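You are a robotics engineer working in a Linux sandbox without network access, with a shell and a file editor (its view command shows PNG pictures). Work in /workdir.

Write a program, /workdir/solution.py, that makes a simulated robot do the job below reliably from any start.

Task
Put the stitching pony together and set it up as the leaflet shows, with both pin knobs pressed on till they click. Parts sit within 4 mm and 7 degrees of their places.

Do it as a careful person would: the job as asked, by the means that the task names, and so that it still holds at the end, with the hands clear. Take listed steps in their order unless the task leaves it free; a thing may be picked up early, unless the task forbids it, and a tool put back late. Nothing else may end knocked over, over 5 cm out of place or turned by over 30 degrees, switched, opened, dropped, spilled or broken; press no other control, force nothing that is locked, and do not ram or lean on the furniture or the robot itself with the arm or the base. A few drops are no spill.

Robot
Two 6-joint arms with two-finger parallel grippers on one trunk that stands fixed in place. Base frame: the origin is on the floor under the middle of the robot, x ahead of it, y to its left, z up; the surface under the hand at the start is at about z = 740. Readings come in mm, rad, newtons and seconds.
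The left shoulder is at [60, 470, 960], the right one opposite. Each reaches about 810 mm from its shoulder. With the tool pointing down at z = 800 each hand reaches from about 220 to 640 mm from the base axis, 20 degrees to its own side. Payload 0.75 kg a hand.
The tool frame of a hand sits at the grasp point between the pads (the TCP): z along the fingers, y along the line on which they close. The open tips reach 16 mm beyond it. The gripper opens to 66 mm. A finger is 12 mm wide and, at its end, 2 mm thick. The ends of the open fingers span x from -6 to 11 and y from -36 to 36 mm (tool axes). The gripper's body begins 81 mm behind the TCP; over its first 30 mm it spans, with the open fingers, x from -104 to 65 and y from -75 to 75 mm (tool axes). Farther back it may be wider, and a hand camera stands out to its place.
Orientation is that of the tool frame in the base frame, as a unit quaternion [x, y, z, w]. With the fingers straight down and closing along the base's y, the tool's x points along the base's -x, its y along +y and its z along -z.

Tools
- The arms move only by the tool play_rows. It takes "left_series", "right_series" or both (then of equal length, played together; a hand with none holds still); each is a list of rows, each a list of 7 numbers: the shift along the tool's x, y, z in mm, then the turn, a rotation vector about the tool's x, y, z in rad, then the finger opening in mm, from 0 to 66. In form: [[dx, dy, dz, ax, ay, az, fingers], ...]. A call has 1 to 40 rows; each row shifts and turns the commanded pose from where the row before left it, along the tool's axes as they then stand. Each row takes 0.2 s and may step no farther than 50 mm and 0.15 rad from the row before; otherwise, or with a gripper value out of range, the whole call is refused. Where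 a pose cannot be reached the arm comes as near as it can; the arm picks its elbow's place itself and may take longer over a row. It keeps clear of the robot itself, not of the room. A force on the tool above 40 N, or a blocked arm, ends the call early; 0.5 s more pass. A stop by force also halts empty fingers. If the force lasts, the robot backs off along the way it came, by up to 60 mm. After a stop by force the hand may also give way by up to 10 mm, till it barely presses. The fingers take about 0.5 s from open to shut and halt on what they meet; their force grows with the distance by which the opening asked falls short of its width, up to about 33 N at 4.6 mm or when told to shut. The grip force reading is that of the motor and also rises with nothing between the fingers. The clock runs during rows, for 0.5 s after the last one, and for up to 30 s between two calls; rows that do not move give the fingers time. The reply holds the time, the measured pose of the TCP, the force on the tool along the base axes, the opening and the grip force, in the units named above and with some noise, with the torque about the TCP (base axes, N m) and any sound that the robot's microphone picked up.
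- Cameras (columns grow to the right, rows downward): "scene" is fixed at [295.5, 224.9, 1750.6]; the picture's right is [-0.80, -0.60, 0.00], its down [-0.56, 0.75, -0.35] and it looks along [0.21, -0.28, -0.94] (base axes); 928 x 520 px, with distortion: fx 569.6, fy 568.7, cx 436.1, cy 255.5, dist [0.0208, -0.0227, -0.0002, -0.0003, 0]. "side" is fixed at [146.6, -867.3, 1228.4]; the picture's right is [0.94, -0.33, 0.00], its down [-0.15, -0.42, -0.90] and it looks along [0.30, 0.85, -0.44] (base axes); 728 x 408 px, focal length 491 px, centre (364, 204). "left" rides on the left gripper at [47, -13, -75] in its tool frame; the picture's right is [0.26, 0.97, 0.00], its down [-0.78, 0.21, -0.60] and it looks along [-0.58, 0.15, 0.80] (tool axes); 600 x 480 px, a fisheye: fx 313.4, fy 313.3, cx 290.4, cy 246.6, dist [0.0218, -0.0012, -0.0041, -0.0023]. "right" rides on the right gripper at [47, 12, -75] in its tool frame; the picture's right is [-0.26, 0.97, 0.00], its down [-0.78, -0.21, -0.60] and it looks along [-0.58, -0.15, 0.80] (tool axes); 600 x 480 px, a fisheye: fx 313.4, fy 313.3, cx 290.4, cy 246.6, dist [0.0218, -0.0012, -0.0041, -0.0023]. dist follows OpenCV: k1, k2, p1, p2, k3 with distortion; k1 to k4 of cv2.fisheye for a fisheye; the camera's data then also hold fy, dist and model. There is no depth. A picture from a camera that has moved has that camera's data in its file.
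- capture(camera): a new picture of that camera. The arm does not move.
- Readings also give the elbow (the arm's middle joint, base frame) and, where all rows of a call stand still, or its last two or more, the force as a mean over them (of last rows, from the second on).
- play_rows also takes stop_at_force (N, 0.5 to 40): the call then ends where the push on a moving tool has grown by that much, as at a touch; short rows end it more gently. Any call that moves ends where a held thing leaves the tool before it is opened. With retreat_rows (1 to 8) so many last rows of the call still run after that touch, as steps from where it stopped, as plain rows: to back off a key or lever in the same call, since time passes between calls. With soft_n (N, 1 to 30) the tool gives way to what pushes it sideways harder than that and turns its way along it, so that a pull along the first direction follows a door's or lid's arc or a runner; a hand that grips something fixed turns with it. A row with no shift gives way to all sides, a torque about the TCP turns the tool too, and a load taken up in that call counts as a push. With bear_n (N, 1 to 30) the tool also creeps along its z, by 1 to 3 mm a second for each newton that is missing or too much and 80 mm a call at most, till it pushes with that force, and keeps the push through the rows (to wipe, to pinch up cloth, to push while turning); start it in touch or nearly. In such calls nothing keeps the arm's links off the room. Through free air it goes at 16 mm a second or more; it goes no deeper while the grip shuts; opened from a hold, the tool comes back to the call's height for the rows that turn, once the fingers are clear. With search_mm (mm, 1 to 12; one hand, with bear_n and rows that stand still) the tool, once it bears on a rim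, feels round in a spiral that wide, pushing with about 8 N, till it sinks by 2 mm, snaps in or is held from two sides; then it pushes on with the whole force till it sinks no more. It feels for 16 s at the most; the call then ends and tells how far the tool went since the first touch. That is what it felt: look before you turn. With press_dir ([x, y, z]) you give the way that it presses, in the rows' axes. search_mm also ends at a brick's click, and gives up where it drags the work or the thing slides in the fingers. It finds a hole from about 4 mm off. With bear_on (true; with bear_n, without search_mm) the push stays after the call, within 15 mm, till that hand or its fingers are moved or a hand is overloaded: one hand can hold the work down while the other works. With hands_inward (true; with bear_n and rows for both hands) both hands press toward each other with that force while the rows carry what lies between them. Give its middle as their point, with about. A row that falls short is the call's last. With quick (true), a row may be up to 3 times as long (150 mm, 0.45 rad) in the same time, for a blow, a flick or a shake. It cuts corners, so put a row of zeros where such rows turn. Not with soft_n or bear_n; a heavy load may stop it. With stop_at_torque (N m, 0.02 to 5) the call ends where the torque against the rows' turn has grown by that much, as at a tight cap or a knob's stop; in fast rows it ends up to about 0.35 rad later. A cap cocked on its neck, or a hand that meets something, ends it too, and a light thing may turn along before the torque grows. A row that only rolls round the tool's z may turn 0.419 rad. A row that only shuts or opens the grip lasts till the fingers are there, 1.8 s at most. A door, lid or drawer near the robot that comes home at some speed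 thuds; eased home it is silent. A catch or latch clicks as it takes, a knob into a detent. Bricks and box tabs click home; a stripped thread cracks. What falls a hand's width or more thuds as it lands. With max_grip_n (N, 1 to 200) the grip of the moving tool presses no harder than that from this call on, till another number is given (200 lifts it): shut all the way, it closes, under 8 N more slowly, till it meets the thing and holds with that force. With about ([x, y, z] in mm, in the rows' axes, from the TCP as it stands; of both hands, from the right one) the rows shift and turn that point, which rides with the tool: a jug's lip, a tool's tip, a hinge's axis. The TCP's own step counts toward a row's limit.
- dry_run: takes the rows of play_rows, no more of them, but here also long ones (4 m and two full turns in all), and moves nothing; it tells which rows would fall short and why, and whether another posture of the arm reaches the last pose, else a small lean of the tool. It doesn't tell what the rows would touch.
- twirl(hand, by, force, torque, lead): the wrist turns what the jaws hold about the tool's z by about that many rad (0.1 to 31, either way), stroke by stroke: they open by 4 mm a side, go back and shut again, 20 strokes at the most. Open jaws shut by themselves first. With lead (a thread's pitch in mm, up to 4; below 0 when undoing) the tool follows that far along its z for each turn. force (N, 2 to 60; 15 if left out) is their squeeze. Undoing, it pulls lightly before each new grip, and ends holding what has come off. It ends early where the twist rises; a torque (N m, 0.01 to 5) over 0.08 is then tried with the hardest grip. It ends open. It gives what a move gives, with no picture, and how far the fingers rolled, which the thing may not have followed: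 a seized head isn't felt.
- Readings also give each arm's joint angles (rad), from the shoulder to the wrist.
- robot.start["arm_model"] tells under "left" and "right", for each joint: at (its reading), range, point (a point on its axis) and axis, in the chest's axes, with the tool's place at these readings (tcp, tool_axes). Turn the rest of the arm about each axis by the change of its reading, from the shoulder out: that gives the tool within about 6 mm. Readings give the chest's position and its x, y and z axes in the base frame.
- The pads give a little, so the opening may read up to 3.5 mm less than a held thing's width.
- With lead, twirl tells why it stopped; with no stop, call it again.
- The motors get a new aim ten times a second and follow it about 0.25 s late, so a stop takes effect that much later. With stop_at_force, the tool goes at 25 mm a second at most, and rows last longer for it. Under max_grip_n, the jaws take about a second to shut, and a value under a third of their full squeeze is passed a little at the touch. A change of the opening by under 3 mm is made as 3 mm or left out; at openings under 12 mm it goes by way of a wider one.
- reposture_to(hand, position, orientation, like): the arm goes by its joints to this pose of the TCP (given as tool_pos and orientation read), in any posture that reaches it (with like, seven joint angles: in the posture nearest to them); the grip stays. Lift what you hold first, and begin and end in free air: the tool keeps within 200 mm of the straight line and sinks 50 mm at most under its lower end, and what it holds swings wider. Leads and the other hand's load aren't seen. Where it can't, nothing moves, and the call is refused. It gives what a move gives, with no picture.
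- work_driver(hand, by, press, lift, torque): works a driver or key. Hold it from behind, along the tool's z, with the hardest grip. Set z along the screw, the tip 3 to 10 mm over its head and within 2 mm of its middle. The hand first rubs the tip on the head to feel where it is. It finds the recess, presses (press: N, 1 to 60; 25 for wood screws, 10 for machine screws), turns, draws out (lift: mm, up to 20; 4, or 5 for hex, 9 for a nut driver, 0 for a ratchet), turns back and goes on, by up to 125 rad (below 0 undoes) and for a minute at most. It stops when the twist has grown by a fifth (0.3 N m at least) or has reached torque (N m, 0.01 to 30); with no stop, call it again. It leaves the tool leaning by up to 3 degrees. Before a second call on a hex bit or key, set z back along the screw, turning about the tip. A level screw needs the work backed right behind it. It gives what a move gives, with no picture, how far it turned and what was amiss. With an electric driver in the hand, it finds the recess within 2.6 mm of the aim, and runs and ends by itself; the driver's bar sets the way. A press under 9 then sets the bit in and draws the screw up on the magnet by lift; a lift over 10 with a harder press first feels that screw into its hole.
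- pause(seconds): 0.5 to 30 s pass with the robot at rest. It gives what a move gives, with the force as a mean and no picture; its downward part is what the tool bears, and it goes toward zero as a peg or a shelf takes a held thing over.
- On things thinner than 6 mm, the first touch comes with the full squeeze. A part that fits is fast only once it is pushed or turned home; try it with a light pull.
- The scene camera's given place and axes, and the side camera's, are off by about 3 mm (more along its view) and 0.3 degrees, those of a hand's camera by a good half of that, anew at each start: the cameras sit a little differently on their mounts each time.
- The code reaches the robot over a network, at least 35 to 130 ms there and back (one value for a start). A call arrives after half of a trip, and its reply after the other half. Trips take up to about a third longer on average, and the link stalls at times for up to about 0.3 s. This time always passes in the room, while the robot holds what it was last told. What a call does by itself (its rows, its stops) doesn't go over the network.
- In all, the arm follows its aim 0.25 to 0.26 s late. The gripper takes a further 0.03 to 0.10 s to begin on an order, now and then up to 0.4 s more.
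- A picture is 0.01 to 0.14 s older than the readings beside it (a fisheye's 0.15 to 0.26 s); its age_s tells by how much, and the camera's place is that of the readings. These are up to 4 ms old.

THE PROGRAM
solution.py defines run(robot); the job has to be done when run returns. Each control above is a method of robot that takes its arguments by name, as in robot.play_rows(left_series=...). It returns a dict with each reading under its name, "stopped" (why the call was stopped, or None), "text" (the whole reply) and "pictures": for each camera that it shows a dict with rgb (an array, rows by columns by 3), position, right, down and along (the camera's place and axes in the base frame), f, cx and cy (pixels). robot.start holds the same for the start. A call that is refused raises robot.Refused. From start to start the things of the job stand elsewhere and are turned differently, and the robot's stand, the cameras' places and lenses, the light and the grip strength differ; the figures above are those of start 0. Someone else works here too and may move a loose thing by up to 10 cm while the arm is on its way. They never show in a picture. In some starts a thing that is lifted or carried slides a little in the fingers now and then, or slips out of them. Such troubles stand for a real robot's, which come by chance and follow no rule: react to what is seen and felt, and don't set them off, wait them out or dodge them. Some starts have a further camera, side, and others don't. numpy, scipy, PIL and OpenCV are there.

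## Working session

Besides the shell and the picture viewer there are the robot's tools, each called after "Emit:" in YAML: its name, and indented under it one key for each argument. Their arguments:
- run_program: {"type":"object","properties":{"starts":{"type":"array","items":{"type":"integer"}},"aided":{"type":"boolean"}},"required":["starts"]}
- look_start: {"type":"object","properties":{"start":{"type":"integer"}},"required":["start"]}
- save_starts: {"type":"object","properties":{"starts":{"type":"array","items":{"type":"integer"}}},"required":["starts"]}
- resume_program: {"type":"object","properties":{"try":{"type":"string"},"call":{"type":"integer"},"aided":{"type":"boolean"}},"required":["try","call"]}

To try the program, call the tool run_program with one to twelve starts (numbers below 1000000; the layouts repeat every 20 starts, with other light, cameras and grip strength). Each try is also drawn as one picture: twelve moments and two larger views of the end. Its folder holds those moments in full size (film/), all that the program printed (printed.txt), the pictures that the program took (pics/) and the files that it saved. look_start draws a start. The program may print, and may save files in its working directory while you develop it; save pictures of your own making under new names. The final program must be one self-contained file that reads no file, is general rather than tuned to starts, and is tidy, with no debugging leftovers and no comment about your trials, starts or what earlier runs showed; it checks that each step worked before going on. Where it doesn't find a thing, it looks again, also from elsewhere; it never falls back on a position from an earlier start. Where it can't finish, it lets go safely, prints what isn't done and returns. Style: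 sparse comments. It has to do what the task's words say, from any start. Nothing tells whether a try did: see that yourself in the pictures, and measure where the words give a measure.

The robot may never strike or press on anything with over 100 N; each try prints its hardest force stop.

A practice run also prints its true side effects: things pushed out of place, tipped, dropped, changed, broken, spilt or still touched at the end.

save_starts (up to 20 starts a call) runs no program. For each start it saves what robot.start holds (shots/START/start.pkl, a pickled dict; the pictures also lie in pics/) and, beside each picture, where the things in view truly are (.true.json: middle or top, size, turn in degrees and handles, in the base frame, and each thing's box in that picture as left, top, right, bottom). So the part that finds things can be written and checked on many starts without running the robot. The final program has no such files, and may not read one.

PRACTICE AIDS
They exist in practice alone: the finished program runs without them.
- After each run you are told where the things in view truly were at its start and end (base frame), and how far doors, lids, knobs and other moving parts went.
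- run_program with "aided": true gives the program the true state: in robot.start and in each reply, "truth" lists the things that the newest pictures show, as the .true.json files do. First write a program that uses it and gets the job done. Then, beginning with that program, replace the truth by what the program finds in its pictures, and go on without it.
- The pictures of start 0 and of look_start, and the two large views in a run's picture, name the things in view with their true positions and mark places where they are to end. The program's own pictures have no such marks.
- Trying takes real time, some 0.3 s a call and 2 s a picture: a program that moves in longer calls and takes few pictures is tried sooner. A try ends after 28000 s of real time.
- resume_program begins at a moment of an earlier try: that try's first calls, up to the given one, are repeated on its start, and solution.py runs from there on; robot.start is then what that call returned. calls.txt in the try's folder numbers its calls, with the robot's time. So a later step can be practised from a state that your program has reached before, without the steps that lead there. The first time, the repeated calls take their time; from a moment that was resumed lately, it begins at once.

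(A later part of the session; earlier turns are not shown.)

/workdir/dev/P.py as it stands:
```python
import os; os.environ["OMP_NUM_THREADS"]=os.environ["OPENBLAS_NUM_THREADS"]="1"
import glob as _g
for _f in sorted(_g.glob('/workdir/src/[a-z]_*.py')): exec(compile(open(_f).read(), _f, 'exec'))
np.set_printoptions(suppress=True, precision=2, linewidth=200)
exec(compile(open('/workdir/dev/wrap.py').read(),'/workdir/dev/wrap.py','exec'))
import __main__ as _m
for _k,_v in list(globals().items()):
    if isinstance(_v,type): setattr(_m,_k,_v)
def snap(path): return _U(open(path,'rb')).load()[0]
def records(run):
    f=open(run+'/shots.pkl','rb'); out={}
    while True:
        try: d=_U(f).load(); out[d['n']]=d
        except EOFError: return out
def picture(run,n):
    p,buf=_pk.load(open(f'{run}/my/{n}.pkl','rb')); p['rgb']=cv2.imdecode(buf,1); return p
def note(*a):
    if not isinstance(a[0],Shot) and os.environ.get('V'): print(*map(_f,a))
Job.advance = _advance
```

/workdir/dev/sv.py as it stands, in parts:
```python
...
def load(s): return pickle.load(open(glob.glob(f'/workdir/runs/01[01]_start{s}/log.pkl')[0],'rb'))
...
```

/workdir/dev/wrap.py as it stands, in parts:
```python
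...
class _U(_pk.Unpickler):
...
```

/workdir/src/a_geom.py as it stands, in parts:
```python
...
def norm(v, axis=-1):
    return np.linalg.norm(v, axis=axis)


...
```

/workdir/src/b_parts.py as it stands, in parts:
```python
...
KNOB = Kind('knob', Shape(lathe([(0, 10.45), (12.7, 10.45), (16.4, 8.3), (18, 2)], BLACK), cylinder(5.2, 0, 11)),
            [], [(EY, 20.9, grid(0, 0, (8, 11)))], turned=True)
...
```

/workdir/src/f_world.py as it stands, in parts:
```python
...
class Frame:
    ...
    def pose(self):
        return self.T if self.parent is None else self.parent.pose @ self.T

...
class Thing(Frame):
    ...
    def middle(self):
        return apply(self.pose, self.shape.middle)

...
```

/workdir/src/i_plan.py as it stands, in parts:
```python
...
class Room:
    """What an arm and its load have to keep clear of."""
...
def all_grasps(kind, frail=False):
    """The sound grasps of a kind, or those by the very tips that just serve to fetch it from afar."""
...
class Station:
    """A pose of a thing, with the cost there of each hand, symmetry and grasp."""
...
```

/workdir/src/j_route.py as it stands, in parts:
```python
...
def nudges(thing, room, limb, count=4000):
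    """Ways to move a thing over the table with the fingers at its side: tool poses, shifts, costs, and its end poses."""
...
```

```bash
cd /workdir; cat src/l_handle.py
```

```text
# ---------------------------------------------------------------- handling the parts

def foremost(thing, way):
    """The middle of the end of a thing that points along way."""
    own, P = way @ thing.pose[:3, :3], thing.shape.skin
    reach = P @ (own.round() if np.abs(own).max() > .97 else own)
    return apply(thing.pose, P[reach > reach.max() - 1.2].mean(0))


def has_moved(thing, T, shift=4., turn=6.):
    distance, turned = thing.kind.apart(T, thing.T)
    return distance > shift or turned > turn * DEG


class Worker(Watcher):
    def fetch(self, thing, hop):
        """Picks a thing up, unless a close look shows that it needs another plan."""
        arm, planned = self.arms[hop.hand], thing.T
        grasp = inv(thing.pose) @ hop.start.T @ hop.grasp

        def tool(back):
            return thing.pose @ grasp @ pose(-EZ * back)
        if not self.confirm(thing, arm, near=arm.posture(tool(BACK_OFF))) or has_moved(thing, planned, 3, 4):
            return
        self.spread(arm, hop.opening)
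        thing.shunned.append(grasp)
        self.reach(arm, tool(BACK_OFF))
        shot = self.shoot(arm.hand)
        self.scene.try_reversed(shot, thing)
        if thing not in self.look(arm.hand, [self.scene.base, thing], shot) and self.scene.presence(shot, thing) < .4:
            thing.lose()
        if not thing.found or has_moved(thing, planned, 6, 8):
            del thing.shunned[-1:]
            return
        arm.glide(tool(22))
        self.look(arm.hand, [thing])
        arm.settle(tool(20), within=1.5, axis=arm.tool[:3, 2], tries=4)
        arm.glide(tool(0))
        arm.settle(tool(0), within=1.2, tries=3)
        self.look(arm.hand, [thing])
        self.take_hold(arm, thing, hop)
        self.look(arm.hand, [thing])
        if thing is self.scene.base:
            self.drag(arm, hop.end.T @ inv(hop.start.T) @ arm.tool)
        elif not self.draw(arm, hop.start.way) and hop.start.seat:
            return self.lodge(arm, hop.start, [arm.hand])
        self.look(arm.hand, [thing])
        note('  lifted', arm.limb.width, between(grasp, inv(thing.T)) * np.repeat([1, 1 / DEG], 3))

    def take_hold(self, arm, thing, hop):
        """Shuts the fingers on a thing, which lines up between them."""
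        arm.grip(0.)
        note('  gripped', arm.limb.width, hop.width)
        if abs(arm.limb.width + 1 - hop.width) > 4.5:
            raise Trouble('missed the %s' % thing.kind.name)
        arm.held, arm.hold, arm.goal, thing.searches, thing.doubted = thing, arm.limb.width, hop.end, 0, False
        self.clicked = False
        middle, axis = apply(hop.grasp, PAD), hop.grasp[:3, 1]
        across = arm.tool[:3, 1] @ thing.pose[:3, :3]
        spin_to = np.arctan2(across[1], across[0]) - np.arctan2(axis[1], axis[0]) if thing.kind.turned else 0
        thing.attach(arm.limb.tool, pose(R=rz(spin_to)))
        thing.loosen(spread_of(thing.T, (.8, 3, .8), (4, 2, 4), middle))
        R = turn_onto(thing.T[:3, :3] @ axis, EY) @ thing.T[:3, :3]
        X = pose(apply(thing.T, middle) * [1, 0, 1] - R @ middle, R)
        self.scene.correct(thing, arm.limb.tool, X, np.linalg.inv(spread_of(X, (1e3, .3, 1e3), (1, 1e3, 1), middle)))

    def drag(self, arm, goal):
        """Slides the held thing over the table, taking some of its weight, and aims beyond by what friction keeps back."""
        aim = shifted(goal, 7 * EZ)
        for _ in range(3):
            arm.glide(aim, 6, still=1)
            miss = arm.miss(goal, TIP) * [1, 1, 0]
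            note('  DRAGGED', arm.miss(goal, TIP), arm.force)
            if norm(miss) < 4:
                break
            aim = shifted(aim, -unit(miss) * min(.7 * norm(miss), 12))

    def draw(self, arm, shift):
        """Draws the held thing free; False, and back where it was, if it sticks."""
        start = arm.tool
        for T in (shifted(start, unit(shift) * min(14, norm(shift))), shifted(start, shift)):
            arm.glide(T, 6, still=1)
            note('  draw', arm.miss(T, TIP) @ unit(shift))
            if arm.miss(T, TIP) @ unit(shift) < -6:
                arm.glide(start, 4)
                return False
        return True

    def deliver(self, arm):
        """Takes what a hand holds to its goal or, if it can't, to a free place."""
        thing, goal = arm.held, arm.goal
        if thing is self.scene.base:
            return self.leave(arm, arm.hold + 6)
        station = goal and goal.held_as(inv(thing.T), arm.hold, arm.hand) or self.refuge(arm)
        note('  deliver', thing.kind.name, 'seat' if station.seat else 'relay', station.T[:3, 3], station.T[2, :3])
        thing.attach(thing.parent, inv(station.twin(HANDS.index(arm.hand), 0)))
        arm.goal, grip = None, thing.T
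        for extra in (30, 0):
            T = station.poised(extra, arm.limb, thing.T, arm.hold)
            if not extra:
                self.reach(arm, T)
            elif slack(arm.posture(T)) < 0 or station.room.arm_gap(arm.limb, arm.posture(T)[None], arm.hold, 8)[0] < 5:
                continue
            else:
                self.go(arm, arm.posture(T))
            self.look(arm.hand, [self.scene.base, thing])
            if has_moved(thing, grip, 5, 6):
                arm.goal = goal
                return
        self.insert(arm, station) if station.seat else self.set_down(arm, station)
        if goal and not arm.held:
            del thing.shunned[-1:]

    def refuge(self, arm):
        """A station at which the held thing can be left: at rest or, failing that, as it hangs under the hand."""
        thing, room = arm.held, Room(self.scene, [arm.held])
        grasp, hanging = Grasps([inv(thing.T)], [arm.hold], [0.]), pose(R=rot(EY * np.pi)) @ thing.T
        depth = max(apply(thing.T, thing.shape.hull)[:, 2].max(), TIP[2] + 4)
        for rests in (thing.kind.rests, [shifted(hanging, EZ * depth)]):
            Ts, charges = free_places(self.scene, thing.kind, room, np.array(rests))
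            charges += np.maximum(norm((Ts[:, :3, 3] - arm.limb.origin)[:, :2]) - 540, 0) / 15
            charges += norm(Ts[:, :3, 3] - thing.middle) / 150 + 10 * (thing.kind.turned & (np.abs(Ts[:, 2, 2]) < .99))
            places = (Station(self.scene, thing.kind, Ts[k], room, grasps=grasp) for k in np.argsort(charges)[:1200])
            for place in itertools.chain(rack_stations(self.scene, thing.kind, room), places):
                station = place.held_as(grasp.T[0], arm.hold, arm.hand)
                if station and station.cost.min() < 4 + 3 * RNG.exponential():
                    return station
        raise Trouble('no place to put the %s down' % thing.kind.name)

    def feed(self, arm, tool, point, out, end, force=0.):
        """Moves the tool in to the end, pressing up to a force where it is held back; gives how far out it stays."""
        def left():
            return arm.miss(tool(0), point) @ out
        push = 3
        for s in np.r_[np.arange(left() - 3, end + 1, -3), end]:
            if left() > s:
                arm.glide(tool(s), 3)
                note('  feed', s, arm.miss(tool(s), point), arm.force)
            while left() > s + 3.2 and push <= force and not self.clicked:
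                arm.press(tool(left()), point, -out * push)
                note('    push', push, arm.miss(tool(s), point), arm.force)
                push += 3 * (left() > s + 3.2)
            if left() > s + 3.2 or self.clicked:
                break
        return left()

    def let_go(self, arm, least):
        """Opens the fingers, as far as there is room, and draws them back."""
        thing, room = arm.held, self.room(arm)
        openings = np.linspace(least, np.clip(OPEN, least, least + 18 * (thing is not self.scene.base)), 5)
        Q = np.array([arm.posture(arm.tool @ pose(-EZ * back)) for back in (0, BACK_OFF / 2, BACK_OFF)])
        gap = np.array([room.arm_gap(arm.limb, Q, opening, 6).min() for opening in openings])
        arm.follow(np.array([arm.q]))
        arm.held = None
        thing.attach(thing.seat and self.scene.base)
        arm.grip(openings[np.minimum.accumulate(gap) > gap[0] - .5][-1])
        arm.glide(arm.tool @ pose(-EZ * BACK_OFF), still=1)

    def set_down(self, arm, station):
        thing = arm.held

        def tool(s):
            return shifted(station.T, EZ * s) @ inv(thing.T)
        self.clicked = False
        arm.glide(tool(5))
        point = apply(inv(arm.tool), foremost(thing, -EZ))
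        self.feed(arm, tool, point, EZ, -8)
        note('  down', between(station.T, thing.pose) * np.repeat([1, 1 / DEG], 3))
        self.leave(arm, station.opening[0])

    def leave(self, arm, opening):
        """Lets go of a thing on the table, and sees how it has come to rest."""
        thing = arm.held
        self.let_go(arm, opening)
        rest = resting(thing.kind, thing.pose, 30, 30)
        thing.put(thing.pose if rest is None else rest, None, 2.5, 3)
        if thing not in self.look(arm.hand, [thing]):
            self.confirm(thing, arm)

    def insert(self, arm, station):
        """Feeds the held part into its seat under the eyes of both hands, and lets it go there."""
        thing, seat, other = arm.held, station.seat, self.other(arm)
        things, out = self.beside(seat) + [thing], seat.outward

        def tool(s):
            return shifted(seat.place(s), offset) @ inv(thing.T)

        def look():
            self.watch(cameras, things)
            return seat.gauge(thing.pose)
        offset, grip, left, self.clicked = np.zeros(3), thing.T, np.inf, False
        P = apply(thing.pose, thing.shape.skin)
        lead = P[P @ out < (P @ out).min() + 25]
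        lead = lead[::1 + len(lead) // 16]
        sweep = [solid for T in (tool(seat.travel), tool(station.short), tool(station.short) @ pose(-EZ * BACK_OFF))
                 for solid in arm.limb.solids(q=arm.posture(T))]
        sight = unit(lead.mean(0) - arm.limb.camera.pose[:3, 3])
        helped = self.peer(other, np.vstack([lead, lead - 14 * out]), things, sweep, across=sight)
        cameras = [other.hand, arm.hand] if helped else [arm.hand]
        look()
        if seat.kind is WASHER and self.push(other, seat.host, sweep):
            cameras = [arm.hand]
        try:
            for attempt in range(6):
                offset = unit(np.cross(out, RNG.normal(size=3))) * min(max(attempt - 1, 0), 2)
                if left < seat.travel - 3.5 and not self.draw(arm, out * (seat.travel + 6 - left)):
                    break
                arm.glide(tool(seat.travel + 6), 4)
                if attempt:
                    self.scene.try_reversed(self.shoot(cameras[0]), thing)
                    cameras.reverse()
                if has_moved(thing, grip, 8, 9):
                    arm.goal = station
                    return self.ease(other)
                look()
                note('  doubt', np.sqrt(np.diag(thing.doubt(seat.guide))) * np.repeat([1, 1 / DEG], 3))
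                point = apply(inv(arm.tool), foremost(thing, -out))
                arm.settle(tool(seat.travel + 2.5), point, .7, out)
                left = self.feed(arm, tool, point, out, seat.deep - 3.5, 0 if seat.upright else seat.force)
                if left > seat.deep and seat.upright and not self.clicked:
                    arm.feel(-out)
                    miss = arm.miss(tool(0), point)
                    left, offset = miss @ out, offset + miss - out * (miss @ out)
                    note('  FELT', thing.kind.name, left, offset)
                if left < seat.travel - 3.5 and not self.clicked:
                    self.feed(arm, tool, point, out, station.short or -6, seat.force)
                self.jolt(seat)
                left, aside, _ = look()
                note('  gauge', left, aside, _ / DEG)
                if self.clicked or left < seat.deep and aside < (8 if left < 3 else 5):
                    break
            else:
                raise Trouble('the %s does not go in' % thing.kind.name)
            if not seat.clicked:
                self.press_on(arm, seat, tool(0), point, out)
                look()
        except Trouble:
            if not self.clicked and (not arm.holds() or self.draw(arm, tool(seat.travel + 10)[:3, 3] - arm.tool[:3, 3])):
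                raise
        self.lodge(arm, station, cameras)

    def beside(self, seat):
        """The things that bear on a seat."""
        filled = [other for other in self.seats if other.thing and other is not seat]
        return [seat.holder] + [other.thing for other in filled if seat.host and seat.host in (other, other.host)]

    def jolt(self, seat):
        """Allows for the things round a seat having given way to a push."""
        for thing in self.beside(seat)[1:]:
            thing.loosen(spread_of(thing.T, .3 + 2 * np.abs(thing.seat.out * [1, 1, 0]), .6, thing.shape.middle))

    def lodge(self, arm, station, cameras):
        """Lets go of a part in its seat, and sees how it sits."""
        thing, seat = arm.held, station.seat
        drop = abs(seat.gauge(thing.pose)[0] * seat.out[2])
        if seat.holder is self.scene.base:
            seat.thing, thing.seat, seat.clicked = thing, seat, seat.clicked or self.clicked
        self.let_go(arm, min(arm.hold + 1 + 2 * station.spare, OPEN))
        self.ease(self.other(arm))
        thing.forget(spread_of(thing.T, 1.2 + .6 * drop * np.abs(seat.out), 2, thing.shape.middle))
        seen = self.watch(cameras, self.beside(seat) + [thing])
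        note('  SEATED', thing.kind.name, thing in seen, np.array(seat.gauge(thing.pose)) * [1, 1, 1 / DEG], between(seat.T, thing.T) * np.repeat([1, 1 / DEG], 3))
        if thing not in seen:
            self.confirm(thing)

    def press_on(self, arm, seat, T, point, out):
        """Presses ever harder until the catch clicks."""
        for force in range(6, 36, 4):
            if not self.clicked:
                arm.press(T, point, -out * force)
                note('  press', force, arm.miss(T, point), arm.force)
        seat.clicked = self.clicked
        arm.press(arm.tool, point, -out)

    def touch(self, arm, thing, T, way, opening, gap):
        """Brings the fingers to a gap short of a thing; gives the pose in which they meet it."""
        touch = inv(thing.pose) @ T
        self.clicked = False
        self.spread(arm, opening)
        self.reach(arm, shifted(T, -gap * way))
        self.look(arm.hand, [self.scene.base, thing])
        if norm(apply(thing.pose @ touch, TIP) - apply(T, TIP)) > 14:
            raise Trouble('the %s is not where it was' % thing.kind.name)
        return thing.pose @ touch

    def touching(self, arm, seat, keep_off=()):
        thing, out = seat.thing, seat.outward
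        room, left = Room(self.scene, [thing], keep_off), max(seat.gauge(thing.pose)[0], 0)
        return touches(thing, room, arm.limb, foremost(thing, out), -out, seat.straddle, left)

    def push(self, arm, seat, keep_off=()):
        """Pushes a part home with the fingertips, and keeps them there; False if they can't get at it."""
        thing, out = seat.thing, seat.outward
        T, cost = self.touching(arm, seat, self.other(arm).limb.solids() + list(keep_off))
        note('  SHOVE', thing.kind.name, arm.hand, seat.gauge(thing.pose)[0], cost)
        if np.isinf(cost):
            return False
        T = self.touch(arm, thing, T, -out, seat.straddle, 16)
        point, left = tip_corner(-out @ T[:3, :3]), max(seat.gauge(thing.pose)[0], 0)

        def tool(s):
            return shifted(T, out * (s - left))
        arm.settle(tool(left + 5), point, 1., out)
        arm.pushing = seat
        force = min(seat.force + 6 * seat.mends * seat.upright, 30)
        went = np.clip(left - self.feed(arm, tool, point, out, -8, force), 0, left)
        if not seat.clicked:
            self.press_on(arm, seat, tool(0), point, out)
        for moved in [thing] + [other.thing for other in self.seats if other.host is seat and other.thing]:
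            moved.T = shifted(moved.T, -seat.out * went)
            moved.loosen(spread_of(moved.T, 1 + (1.5 + went / 5) * np.abs(seat.out), 1.5, moved.shape.middle))
        return True

    def ease(self, arm):
        """Takes the fingertips off the part on which they push."""
        seat, arm.pushing = arm.pushing, None
        if seat:
            arm.glide(shifted(arm.tool, seat.outward * 20), still=1)
            self.jolt(seat)
            self.look(arm.hand, self.beside(seat) + [seat.thing])
            note('  SHOVED', seat.kind.name, np.array(seat.gauge(seat.thing.pose)) * [1, 1, 1 / DEG])

    def shove(self, seat):
        """Pushes a part home; for the washer, the other hand holds the draw bar in."""
        bar = seat.kind is WASHER and seat.host
        self.park()
        arm = min(self.arms.values(), key=lambda arm: min(self.touching(arm, seat)[1], 99) + (
            bar and min(self.touching(self.other(arm), bar)[1], 30)))
        if bar and not self.push(self.other(arm), bar) and self.push(arm, bar):
            self.ease(arm)
        if not self.push(arm, seat):
            raise Trouble('no way to push the %s home' % seat.kind.name)
        self.ease(arm)
        self.ease(self.other(arm))

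    def nudge(self, arm, thing, T, shift, end):
        """Pushes or hooks a thing over the table with the side of the fingertips."""
        self.park(self.other(arm))
        T = self.touch(arm, thing, T, unit(shift), NUDGE_OPENING, 7)
        arm.settle(shifted(T, -7 * unit(shift)), within=1.5, tries=2)
        arm.glide(shifted(T, shift), 5, still=1)
        note('  nudge', arm.miss(shifted(T, shift), TIP), arm.force)
        arm.glide(shifted(arm.tool, EZ * 30 - 5 * unit(shift)), still=1)
        thing.put(end, None, 6, 8)
        thing.searches, thing.shunned, thing.nudged = 0, [], thing.nudged + 1
        self.confirm(thing, arm)
        note('  NUDGED', thing.found, thing.middle - apply(end, thing.shape.middle), thing.kind.apart(end, thing.pose)[1] / DEG)

    def recover(self):
        """Takes stock after a trouble, and draws the empty hands back."""
        for arm in self.arms.values():
            self.ease(arm)
            if arm.held and not arm.holds():
                arm.held.lose()
                arm.held = arm.goal = None
            if not arm.held and np.abs(arm.q - PARK[arm.hand]).max() > .1:
                if arm.limb.width > arm.opening + 4:
                    arm.grip(min(arm.limb.width + 10, OPEN))
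                Ts = [arm.tool] + [shifted(arm.tool, 45 * unit(EZ * up - arm.tool[:3, 2])) for up in (0, 1, 9)]
                Q = arm.posture(np.array(Ts))
                gap = self.room(arm).arm_gap(arm.limb, Q, arm.limb.width, 30)
                k = np.argmax(gap - 100 * (slack(Q) < -.04) - [5, 0, 3, 6])
                if k:
                    arm.glide(Ts[k], still=1)
```

```bash
cd /workdir/dev; cat sv.py | head -50; cat > t46.py <<'E'
from sv import *
import sys,time
job,st=_U(open('/workdir/runs/049_start134/snap196.pkl','rb')).load()
W=job.scene
k=[t for t in W.parts if t.kind is KNOB and t.middle[0]>600][0]
print(k.middle,W.base.pose[:3,3], len(W.clutter), W.clutter[norm(W.clutter[:,:2]-k.middle[:2])<90])
for t in W.things: print(t.kind.name,t.found,t.middle)
def price(room,frail=False,T=None):
    s=Station(W,KNOB,k.pose if T is None else T,room,grasps=all_grasps(KNOB,frail)); n=np.isfinite(s.cost).sum(); return n,s.price()
for name,wo in (('all',[k]),('nobase',[k,W.base]+[s.thing for s in job.seats if s.thing]),('none',list(W.things))):
    room=Room(W,wo); print(name,price(room),price(room,True))
    room.clutter=room.clutter[:0]; print(' no clutter',price(room),price(room,True))
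room=Room(W,[k])
for h,l in W.limbs.items():
    t=time.time(); r=nudges(k,room,l); print(h,len(r[0]),time.time()-t)
E
python3 t46.py
```

```text
from P import *
import pickle, glob, json, time
SH={'left':np.array([60.,470,960]),'right':np.array([60.,-470,960])}
def load(s): return pickle.load(open(glob.glob(f'/workdir/runs/01[01]_start{s}/log.pkl')[0],'rb'))
def truth(s): return json.load(open(f'/workdir/shots/{s % 20}/pics/000_scene.true.json'))['things']
def shots(s, W=None):
    W = W or Scene(SH); out=[]
    for name,pic,rd in load(s):
        for h,(q,w) in rd.items(): W.limbs[h].read(q,w)
        out.append(Shot(W,name,pic))
    return W,out
def draw(shot, bodies, scale=1., blockers=False, label=None, colours=None):
    im=cv2.resize(shot.rgb[:,:,::-1],None,fx=scale,fy=scale,interpolation=cv2.INTER_CUBIC)
    for k in range(len(bodies)):
        o=Outline(shot,shot.pose,bodies,k,3/scale,shot.blockers)
        if len(o.index):
            for u,v in (shot.lens.project(apply(inv(shot.pose)@bodies[k][1],o.points))+.5)*scale-.5: cv2.circle(im,(int(u*16),int(v*16)),11,colours[k] if colours else (255,255,0),-1,cv2.LINE_AA,4)
    if blockers:
        m=np.zeros(shot.rgb.shape[:2],np.uint8)
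        for sh,T in shot.blockers: silhouette(shot,shot.pose,sh,T,m,1)
        m=cv2.resize(m,im.shape[1::-1],interpolation=cv2.INTER_NEAREST); im[cv2.morphologyEx(m,cv2.MORPH_GRADIENT,np.ones((2,2),np.uint8))>0]=(0,255,255)
    if label is not None: cv2.putText(im,str(label),(5,20),0,.7,(0,255,255),2)
    return im
def sheet(ims,cols,fn,size=None):
    h=max(i.shape[0] for i in ims); w=max(i.shape[1] for i in ims)
    if size: w,h=size; ims=[cv2.resize(i,None,fx=min(w/i.shape[1],h/i.shape[0]),fy=min(w/i.shape[1],h/i.shape[0]),interpolation=cv2.INTER_AREA)[:h,:w] for i in ims]
    ims=[np.pad(i,((0,h-i.shape[0]),(0,w-i.shape[1]),(0,0))) for i in ims]
    while len(ims)%cols: ims.append(ims[0]*0)
    cv2.imwrite(fn,np.vstack([np.hstack(ims[i:i+cols]) for i in range(0,len(ims),cols)]))
KINDS={k.name:k for k in (BASE,RACK,TRAY,BAR,JAW,SPACER,COVER,BLUE_REEL,GOLD_REEL,NEEDLE_CASE,WAX,WEDGE,WASHER,KNOB,PIN,LEAFLET)}
def world(s):
    d=pickle.load(open(f'/workdir/dev/w{s}.pkl','rb')); W=Scene(SH); W.edge,W.clutter,W.unsafe=d['edge'],d['clutter'],d['unsafe']
    for k,(n,T) in enumerate(d['things']): (W.things[k] if k<19 else W.add(KINDS[n])).put(T)
    for h,(a,z,c) in d['limbs'].items(): l=W.limbs[h]; l.shoulder.T,l.joints.zeros,l.camera.T=a,z,c
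    return W
def plan_view(W,extra=(),k=.36,label=''):
    im=np.full((int(760*k),int(1400*k),3),200,np.uint8); px=lambda P: np.int32(np.c_[(720-P[:,1])*k,(960-P[:,0])*k])
    for P,c in ((W.unsafe,(170,170,170)),(W.clutter,(255,0,255))):
        for u,v in px(P): cv2.circle(im,(int(u),int(v)),1,c,-1)
    cols=[(20,50,110),(60,160,230),(0,0,230),(0,0,0),(120,120,120),(255,255,255),(230,0,0),(0,130,130),(0,90,255),(0,230,230),(0,160,0)]
    for sh,T in sorted(W.bodies()+list(extra),key=lambda b:apply(b[1],b[0].middle)[2]-1000*(b[0] is LEAFLET.shape)):
        for p in sh.pieces:
            if p.mat is not None: cv2.fillConvexPoly(im,cv2.convexHull(px(apply(T,p.verts))),cols[sh.mats[1] if len(sh.mats)==4 and sh.mats[0]==CREAM else p.mat])
    cv2.line(im,(0,int((960-W.edge[0])*k)),(2000,int((960-W.edge[0])*k)),(0,0,0)); cv2.putText(im,str(label),(5,20),0,.7,(0,0,200),2); return im
[632.08  15.86 749.00] [536.67  69.21 739.99] 356 []
base True [536.66  69.20 761.54]
rack True [530.15 308.44 752.01]
pin tray True [406.36 116.83 751.94]
draw bar True [ 355.38 -148.78  747.00]
jaw True [515.23 508.48 749.03]
jaw True [343.41 285.20 753.85]
spacer True [536.78  68.80 811.01]
cover True [ 416.41 -135.42  751.30]
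cover True [ 300.63 -148.82  751.30]
blue reel True [ 560.64 -150.21  764.50]
gold reel True [ 624.69 -295.58  764.50]
needle case True [317.86  72.26 771.00]
beeswax True [425.76 -63.56 751.70]
wedge True [ 502.71 -208.15  767.80]
washer True [ 682.18 -138.06  756.80]
knob True [632.08  15.86 749.00]
knob True [ 504.42 -130.89  749.00]
reel pin True [388.50 186.53 785.69]
reel pin True [399.97 141.98 785.63]
leaflet True [791.12 131.30 873.00]
leaflet True [ 821.65 -595.91  873.00]
all (np.int64(8), inf) (np.int64(154), inf)
 no clutter (np.int64(8), inf) (np.int64(154), inf)
nobase (np.int64(8), np.float64(2.1675367009334527)) (np.int64(154), np.float64(5.127109808941652))
 no clutter (np.int64(8), np.float64(2.1675367009334527)) (np.int64(154), np.float64(5.127109808941652))
none (np.int64(8), np.float64(2.1675367009334527)) (np.int64(154), np.float64(5.069921894093325))
 no clutter (np.int64(8), np.float64(2.1675367009334527)) (np.int64(154), np.float64(5.069921894093325))
left 0 0.493833065032959
right 0 0.0413668155670166
```

```bash
cd /workdir; sed -n 1,135p src/f_world.py; cat dev/P.py dev/ed.py
```

```text
# ---------------------------------------------------------------- the estimate of the whole scene

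class Frame:
    """A pose relative to a parent frame; its error is six entries of the world's covariance."""

    def __init__(self, world, T, parent=None, shift=0., turn=0.):
        self.world, self.T, self.parent = world, T, parent
        self.slot = slice(6 * len(world.frames), 6 * len(world.frames) + 6)
        world.frames.append(self)
        world.cov = np.pad(world.cov, (0, 6))
        self.forget(spread_of(pose(), shift, turn))

    @property
    def pose(self):
        return self.T if self.parent is None else self.parent.pose @ self.T

    def own_jacobian(self):
        return np.eye(6)

    def step(self, d):
        self.T = stepped(self.T, d)

    def jacobian(self, relative_to=None):
        J = np.zeros((6, len(self.world.cov))) if self.parent is None else adjoint(inv(self.T)) @ self.parent.jacobian()
        J[:, self.slot] = self.own_jacobian()
        if relative_to is not None:
            J -= adjoint(inv(self.pose) @ relative_to.pose) @ relative_to.jacobian()
        return J

    def doubt(self, relative_to=None):
        J = self.jacobian(relative_to)
        return J @ self.world.cov @ J.T + 1e-10 * np.eye(6)

    def forget(self, cov):
        self.world.cov[self.slot], self.world.cov[:, self.slot] = 0, 0
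        self.world.cov[self.slot, self.slot] = cov

    def loosen(self, cov):
        self.world.cov[self.slot, self.slot] += cov

    def attach(self, parent, S=np.eye(4)):
        """Changes its parent, and moves its own axes by S, without moving it."""
        A = np.eye(len(self.world.cov))
        A[self.slot] = adjoint(inv(S)) @ self.jacobian(parent)
        self.T, self.parent = (self.pose if parent is None else inv(parent.pose) @ self.pose) @ S, parent
        self.world.cov = A @ self.world.cov @ A.T


class Joints(Frame):
    """The tool as the joints give it; its error lies in the joints' zeros."""

    def __init__(self, world, shoulder):
        self.q, self.zeros = np.zeros(6), np.zeros(6)
        super().__init__(world, pose(), shoulder)

    def own_jacobian(self):
        return tool_jacobian(self.q + self.zeros)

    def step(self, d):
        self.zeros = self.zeros + d
        self.T = links(self.q + self.zeros)[2]


class Limb:
    """Where one arm and its camera truly are."""

    def __init__(self, world, hand, shoulder):
        self.hand, self.width, self.origin = hand, OPEN, shoulder
        self.shoulder = Frame(world, pose(shoulder))
        self.joints = Joints(world, self.shoulder)
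        self.tool = Frame(world, pose(), self.joints)
        self.camera = Frame(world, camera_mount(hand), self.tool, (1.2, 1.2, 2.4), .14)
        self.forget()

    def forget(self):
        self.shoulder.T = pose(self.origin)
        self.shoulder.forget(spread_of(pose(), (4, 4, 1.5), (.4, .4, .05)))
        self.joints.forget(np.diag((np.array([1, .8, .8, 2.5, 2, 2.5]) * DEG) ** 2))

    def read(self, q, width):
        moved = np.abs(q - self.joints.q).max()
        self.joints.q, self.width = q, width
        self.joints.step(np.zeros(6))
        if moved > .12:
            self.tool.T = pose()
            self.tool.forget(spread_of(pose(), .3, .08))
            self.joints.loosen(np.eye(6) * (.004 * DEG) ** 2)
        else:
            self.tool.loosen(spread_of(pose(), .03 + 1.5 * moved, .01 + .4 * moved))

    def posture(self, T):
        """The joint readings at which the tool truly stands at T."""
        return posture(inv(self.shoulder.T) @ T) - self.joints.zeros

    def tool_at(self, q):
        return self.shoulder.T @ links(q + self.joints.zeros)[2]

    def gazes(self, target, eyes, rolls):
        """Tool poses, by eye and roll, that show the target in the clear upper middle of the hand's picture."""
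        mount = self.camera.T
        gaze = turn_onto(mount[:3, :3] @ unit([0, -.3, 1]), EZ)
        way = unit(target - np.atleast_2d(eyes))
        facing = spin(2, np.arctan2(way[:, 1], way[:, 0])) @ spin(1, np.arccos(way[:, 2]))
        R = facing[:, None] @ spin(2, rolls) @ gaze
        return poses(np.atleast_2d(eyes)[:, None] - R @ mount[:3, 3], R)

    def solids(self, own_camera=False, q=None):
        tool = self.tool.pose if q is None else self.tool_at(q)
        fingers = [(FINGER_SHADOWS[side], tool @ pose((0, side * self.width / 2, 0))) for side in (1, -1)]
        upper, fore, _ = links((self.joints.q if q is None else q) + self.joints.zeros)
        rest = [(PALM, tool), (FORE_LINK, self.shoulder.T @ fore), (UPPER_LINK, self.shoulder.T @ upper)]
        return fingers if own_camera else fingers + rest


class Thing(Frame):
    def __init__(self, world, kind):
        super().__init__(world, pose())
        self.kind, self.shape, self.found, self.seat = kind, kind.shape, False, None
        self.merit, self.upset, self.doubted, self.searches, self.shunned = 0., False, False, 0, []
        self.nudged = 0

    @property
    def middle(self):
        return apply(self.pose, self.shape.middle)

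    def put(self, T, parent=None, shift=4., turn=5.):
        """Sets it down at T, relative to the parent; flat on the table, it can only slide and spin."""
        self.T, self.parent, self.found = T, parent, True
        rest = resting(self.kind, T) if parent is None else None
        if rest is None:
            self.forget(spread_of(T, shift, turn, self.shape.middle))
        else:
            self.T = rest
            self.forget(spread_of(rest, (shift, shift, .3), (.2, .2, turn), self.shape.middle))

import os; os.environ["OMP_NUM_THREADS"]=os.environ["OPENBLAS_NUM_THREADS"]="1"
import glob as _g
for _f in sorted(_g.glob('/workdir/src/[a-z]_*.py')): exec(compile(open(_f).read(), _f, 'exec'))
np.set_printoptions(suppress=True, precision=2, linewidth=200)
exec(compile(open('/workdir/dev/wrap.py').read(),'/workdir/dev/wrap.py','exec'))
import __main__ as _m
for _k,_v in list(globals().items()):
    if isinstance(_v,type): setattr(_m,_k,_v)
def snap(path): return _U(open(path,'rb')).load()[0]
def records(run):
    f=open(run+'/shots.pkl','rb'); out={}
    while True:
        try: d=_U(f).load(); out[d['n']]=d
        except EOFError: return out
def picture(run,n):
    p,buf=_pk.load(open(f'{run}/my/{n}.pkl','rb')); p['rgb']=cv2.imdecode(buf,1); return p
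def note(*a):
    if not isinstance(a[0],Shot) and os.environ.get('V'): print(*map(_f,a))
Job.advance = _advance
def sub(f,a,b,n=1):
    f='/workdir/src/'+f if not f.startswith('/') else f
    s=open(f).read(); assert s.count(a)>=1,(f,a); assert n==0 or s.count(a)==1,('many',f,a); open(f,'w').write(s.replace(a,b))
def cut(f,a,b,new):
    f='/workdir/src/'+f
    s=open(f).read(); i=s.index(a); j=s.index(b,i+1) if b else len(s); open(f,'w').write(s[:i]+new+s[j:])
```

```bash
cd /workdir; cat src/k_look.py
```

```text
# ---------------------------------------------------------------- getting about and looking

TOUR = [((390, 130, 1070), (480, 0), -40), ((320, 120, 1050), (340, 40), 0), ((400, 340, 1060), (430, 300), -90),
        ((520, 230, 1070), (630, 110), 20), ((520, 430, 1040), (500, 170), -120), ((280, 340, 1020), (500, 150), -20)]


class Watcher(Rig):
    def __init__(self, robot):
        super().__init__(robot)
        self.steps = leaflet_steps(self.scene.base)
        self.seats = [seat for step in self.steps for seat in step]

    def room(self, arm, extra=()):
        return Room(self.scene, [arm.held], self.other(arm).limb.solids() + list(extra))

    def go(self, arm, q):
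        """Takes an arm to a posture by a clear way, straight and slowly where it is tight; False if there is none."""
        room, limb, load = self.room(arm), arm.limb, arm.held

        def clearance(Q, limit):
            gap = room.arm_gap(limb, Q, limb.width if load else arm.opening, limit)
            if load:
                gap = np.minimum(gap, room.gap(load.shape, limb.tool_at(Q) @ load.T, limit, [(PLATFORM, pose())]))
            return gap
        if slack(q) < -.04:
            return False
        out, back = (way_out(clearance, limb, end) for end in (arm.q, q))
        for margin in (24, 12, 5):
            corners = route(clearance, limb, out[-1], back[-1], margin)
            if corners:
                note('  way', arm.hand, len(out), margin, len(corners), len(back))
                if len(out) > 1:
                    arm.follow(out[1:])
                arm.travel(corners, (.7 if load else 1) * (.6 if margin < 20 else 1))
                if len(back) > 1:
                    arm.follow(back[-2::-1], 2)
                return True
        return False

    def spread(self, arm, opening):
        """Sets the empty fingers to an opening, after drawing back as far as that needs."""
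        if abs(opening - arm.opening) > 1:
            Q, room = np.array([arm.q] + retreats(arm.limb, arm.q)), self.room(arm)
            gap = np.min([room.arm_gap(arm.limb, Q, width, 9) for width in np.linspace(arm.opening, opening, 5)], 0)
            if gap[0] < 7 and not any(self.go(arm, q) for q in Q[gap >= 7]):
                raise Trouble('no room to move the %s fingers' % arm.hand)
            arm.opening = opening

    def reach(self, arm, T):
        if not self.go(arm, arm.posture(T)):
            if not self.other(arm).pushing:
                self.park(self.other(arm))
            if not self.go(arm, arm.posture(T)):
                raise Trouble('no clear way for the %s arm' % arm.hand)

    def park(self, *arms):
        for arm in arms or list(self.arms.values()) * 2:
            if np.abs(arm.q - PARK[arm.hand]).max() > .1 and self.go(arm, PARK[arm.hand]):
                arm.synchronise()

    def tour(self, raised=0.):
        """Pictures of the whole table, from the fixed cameras and from both hands."""
        self.park()
        shots = [self.shoot(name) for name in self.fixed_cameras]
        for arm in (arm for arm in self.arms.values() if not arm.held):
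            side = np.array([1, 1 if arm.hand == 'left' else -1, 1])
            self.spread(arm, OPEN)
            for eye, target, heading in TOUR:
                Ts = arm.limb.gazes(np.r_[target, TABLE] * side, eye * side + EZ * raised, np.arange(36) * np.pi / 18)[0]
                Q = arm.limb.posture(Ts)
                q = Q[np.argmax(-Ts[:, :3, 0] @ (rz(heading * DEG)[:, 0] * side) - 10 * (slack(Q) < 0))]
                if self.room(arm).arm_gap(arm.limb, q[None], OPEN, 25)[0] > 20 and self.go(arm, q):
                    shots.append(self.shoot(arm.hand))
            self.park(arm)
        return shots

    def survey(self):
        self.synchronise()
        for arm in sorted(self.arms.values(), key=lambda arm: -arm.tool[2, 3]):
            arm.travel([arm.posture(shifted(arm.tool, EZ * max(0, 1010 - arm.tool[2, 3]))), PARK[arm.hand]])
        for raised in (0, 30, 60):
            shots = self.tour(raised)
            if self.scene.calibrate(shots):
                self.scene.chart(shots)
                return True
        return False

    def look(self, name, things, shot=None, sure=()):
        """Takes a picture and follows the things in it; gives those that were seen."""
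        shot, seen = shot or self.shoot(name), []
        for thing in dict.fromkeys(things):
            note(before := thing.pose)
            fit = self.scene.track(shot, thing, thing.mishaps()[:1 if thing in sure else None])
            note('    look', name, thing.kind.name, fit and (fit.good, np.trace(np.atleast_2d(fit.extra)[:3, :3]) ** .5, fit.share, int(fit.points), fit.surprise), between(before, thing.pose) * np.repeat([1, 1 / DEG], 3))
            seen += [thing] if fit and fit.good else []
            if thing is self.scene.base and fit and fit.share < np.interp(fit.points, (40, 120), (.22, .4), left=0):
                thing.lose()
                raise Trouble('the base has moved')
        note(shot)
        return seen

    def watch(self, cameras, things):
        """Follows things with several cameras; what one has seen, the next only refines."""
        seen = []
        for name in cameras:
            seen += self.look(name, things, sure=seen)
        return seen

    def peer(self, arm, watched, things=(), keep_off=(), **wishes):
        """Brings an empty hand to where its camera sees the watched points; False if it can't."""
        if arm.held:
            return False
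        self.spread(arm, OPEN)
        blockers = self.scene.bodies(things) + self.other(arm).limb.solids()
        places = vantages(self.room(arm, keep_off), arm.limb, watched, blockers, **wishes)
        return any(self.go(arm, q) for q in itertools.islice(places, 4))

    def nearest(self, spot):
        return sorted(self.arms.values(), key=lambda arm: norm(arm.limb.origin - spot))

    def examine(self, thing, arm=None, near=None, views=1):
        """Has a hand look at a thing from nearby, from other sides if need be; None if that shows nothing sure."""
        arm, sight, seen, marks = arm or self.nearest(thing.middle)[0], None, 0, []
        self.park(self.other(arm))
        for _ in range(views + 1):
            if seen < views and self.peer(arm, apply(thing.pose, thing.shape.face[:16]), [thing], across=sight, near=near):
                shot = self.shoot(arm.hand)
                seen += thing in self.look(arm.hand, [self.scene.base, thing.parent or thing, thing], shot)
                self.scene.try_reversed(shot, thing)
                marks.append(self.scene.presence(shot, thing))
                sight = unit(thing.middle - shot.pose[:3, 3])
        return True if seen else False if np.isfinite(marks).any() and np.nanmax(marks) < .4 else None

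    def confirm(self, thing, arm=None, **wishes):
        """Examines a thing, and gives it up for lost if it isn't seen; one that sat right only if it is clearly gone."""
        there = self.examine(thing, arm, **wishes)
        if there is False or not (there or thing.searches or thing.seat and thing.seat.settled is not None):
            thing.lose()
        return thing.found

    def glance(self):
        """Checks in the fixed pictures that things are still where they were."""
        shots = [self.shoot(name) for name in self.fixed_cameras]
        for thing in [self.scene.base, self.scene.rack, self.scene.tray] + self.scene.parts:
            marks = [self.scene.presence(shot, thing) for shot in shots if thing.found]
            if np.isfinite(marks).any() and np.nanmax(marks) < .3 and not thing.doubted:
                note('MISSING', thing.kind.name, marks)
                thing.doubted = True
                if thing.kind.fixture:
                    thing.lose()
                    return self.find_again(thing)
                self.confirm(thing)

    def find_again(self, thing):
        """Searches for a thing in its seats and round where it last was, and then all over the table."""
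        scene, last, heading = self.scene, thing.middle, thing.pose[:3, 0]
        places = [seat.place() for seat in self.seats if seat.kind is thing.kind and not seat.thing and thing.upset]
        self.park()
        shots = [self.shoot(name) for name in self.fixed_cameras]
        hint = scene.seek(thing, shots, last, 140, True, .3, places) or scene.seek(thing, shots, anyhow=True, enough=.45)
        spot, thing.found, sight = thing.middle if hint else np.r_[last[:2], TABLE + 20], False, None
        note('HINT', thing.kind.name, hint, thing.merit, spot)
        for arm in self.nearest(spot)[:1] * 2 + self.nearest(spot)[1:]:
            self.park(self.other(arm))
            unknown = [(UNKNOWN, pose(np.r_[spot[:2], TABLE]))]
            if self.peer(arm, spot + grid((-25, 25), (-25, 25), 0), keep_off=unknown, across=sight, far=1.3):
                shots.append(self.shoot(arm.hand))
                self.look(arm.hand, [scene.base] * scene.base.found, shots[-1])
                sight = unit(spot - shots[-1].pose[:3, 3])
        thing.found = hint
        if not scene.seek(thing, shots, spot, 140, True, .5, places):
            note('TOUR', thing.kind.name, thing.merit)
            shots += self.tour(20)
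            any(scene.seek(thing, shots, *how) for how in (
                (None, np.inf, False, .62), (last, 140, True, .42), (None, np.inf, True, .55), (last, 220, True, .33),
                (None, np.inf, True, .4)))
        if thing.found and thing.kind.fixture and thing.pose[:3, 0] @ heading < -.5:
            thing.put(thing.pose @ thing.kind.about_middle(rz(np.pi)), None, 3, 2)
        note('FOUND', thing.kind.name, thing.found, thing.merit, thing.middle, thing.pose[2, :3])
        thing.searches += 1
```

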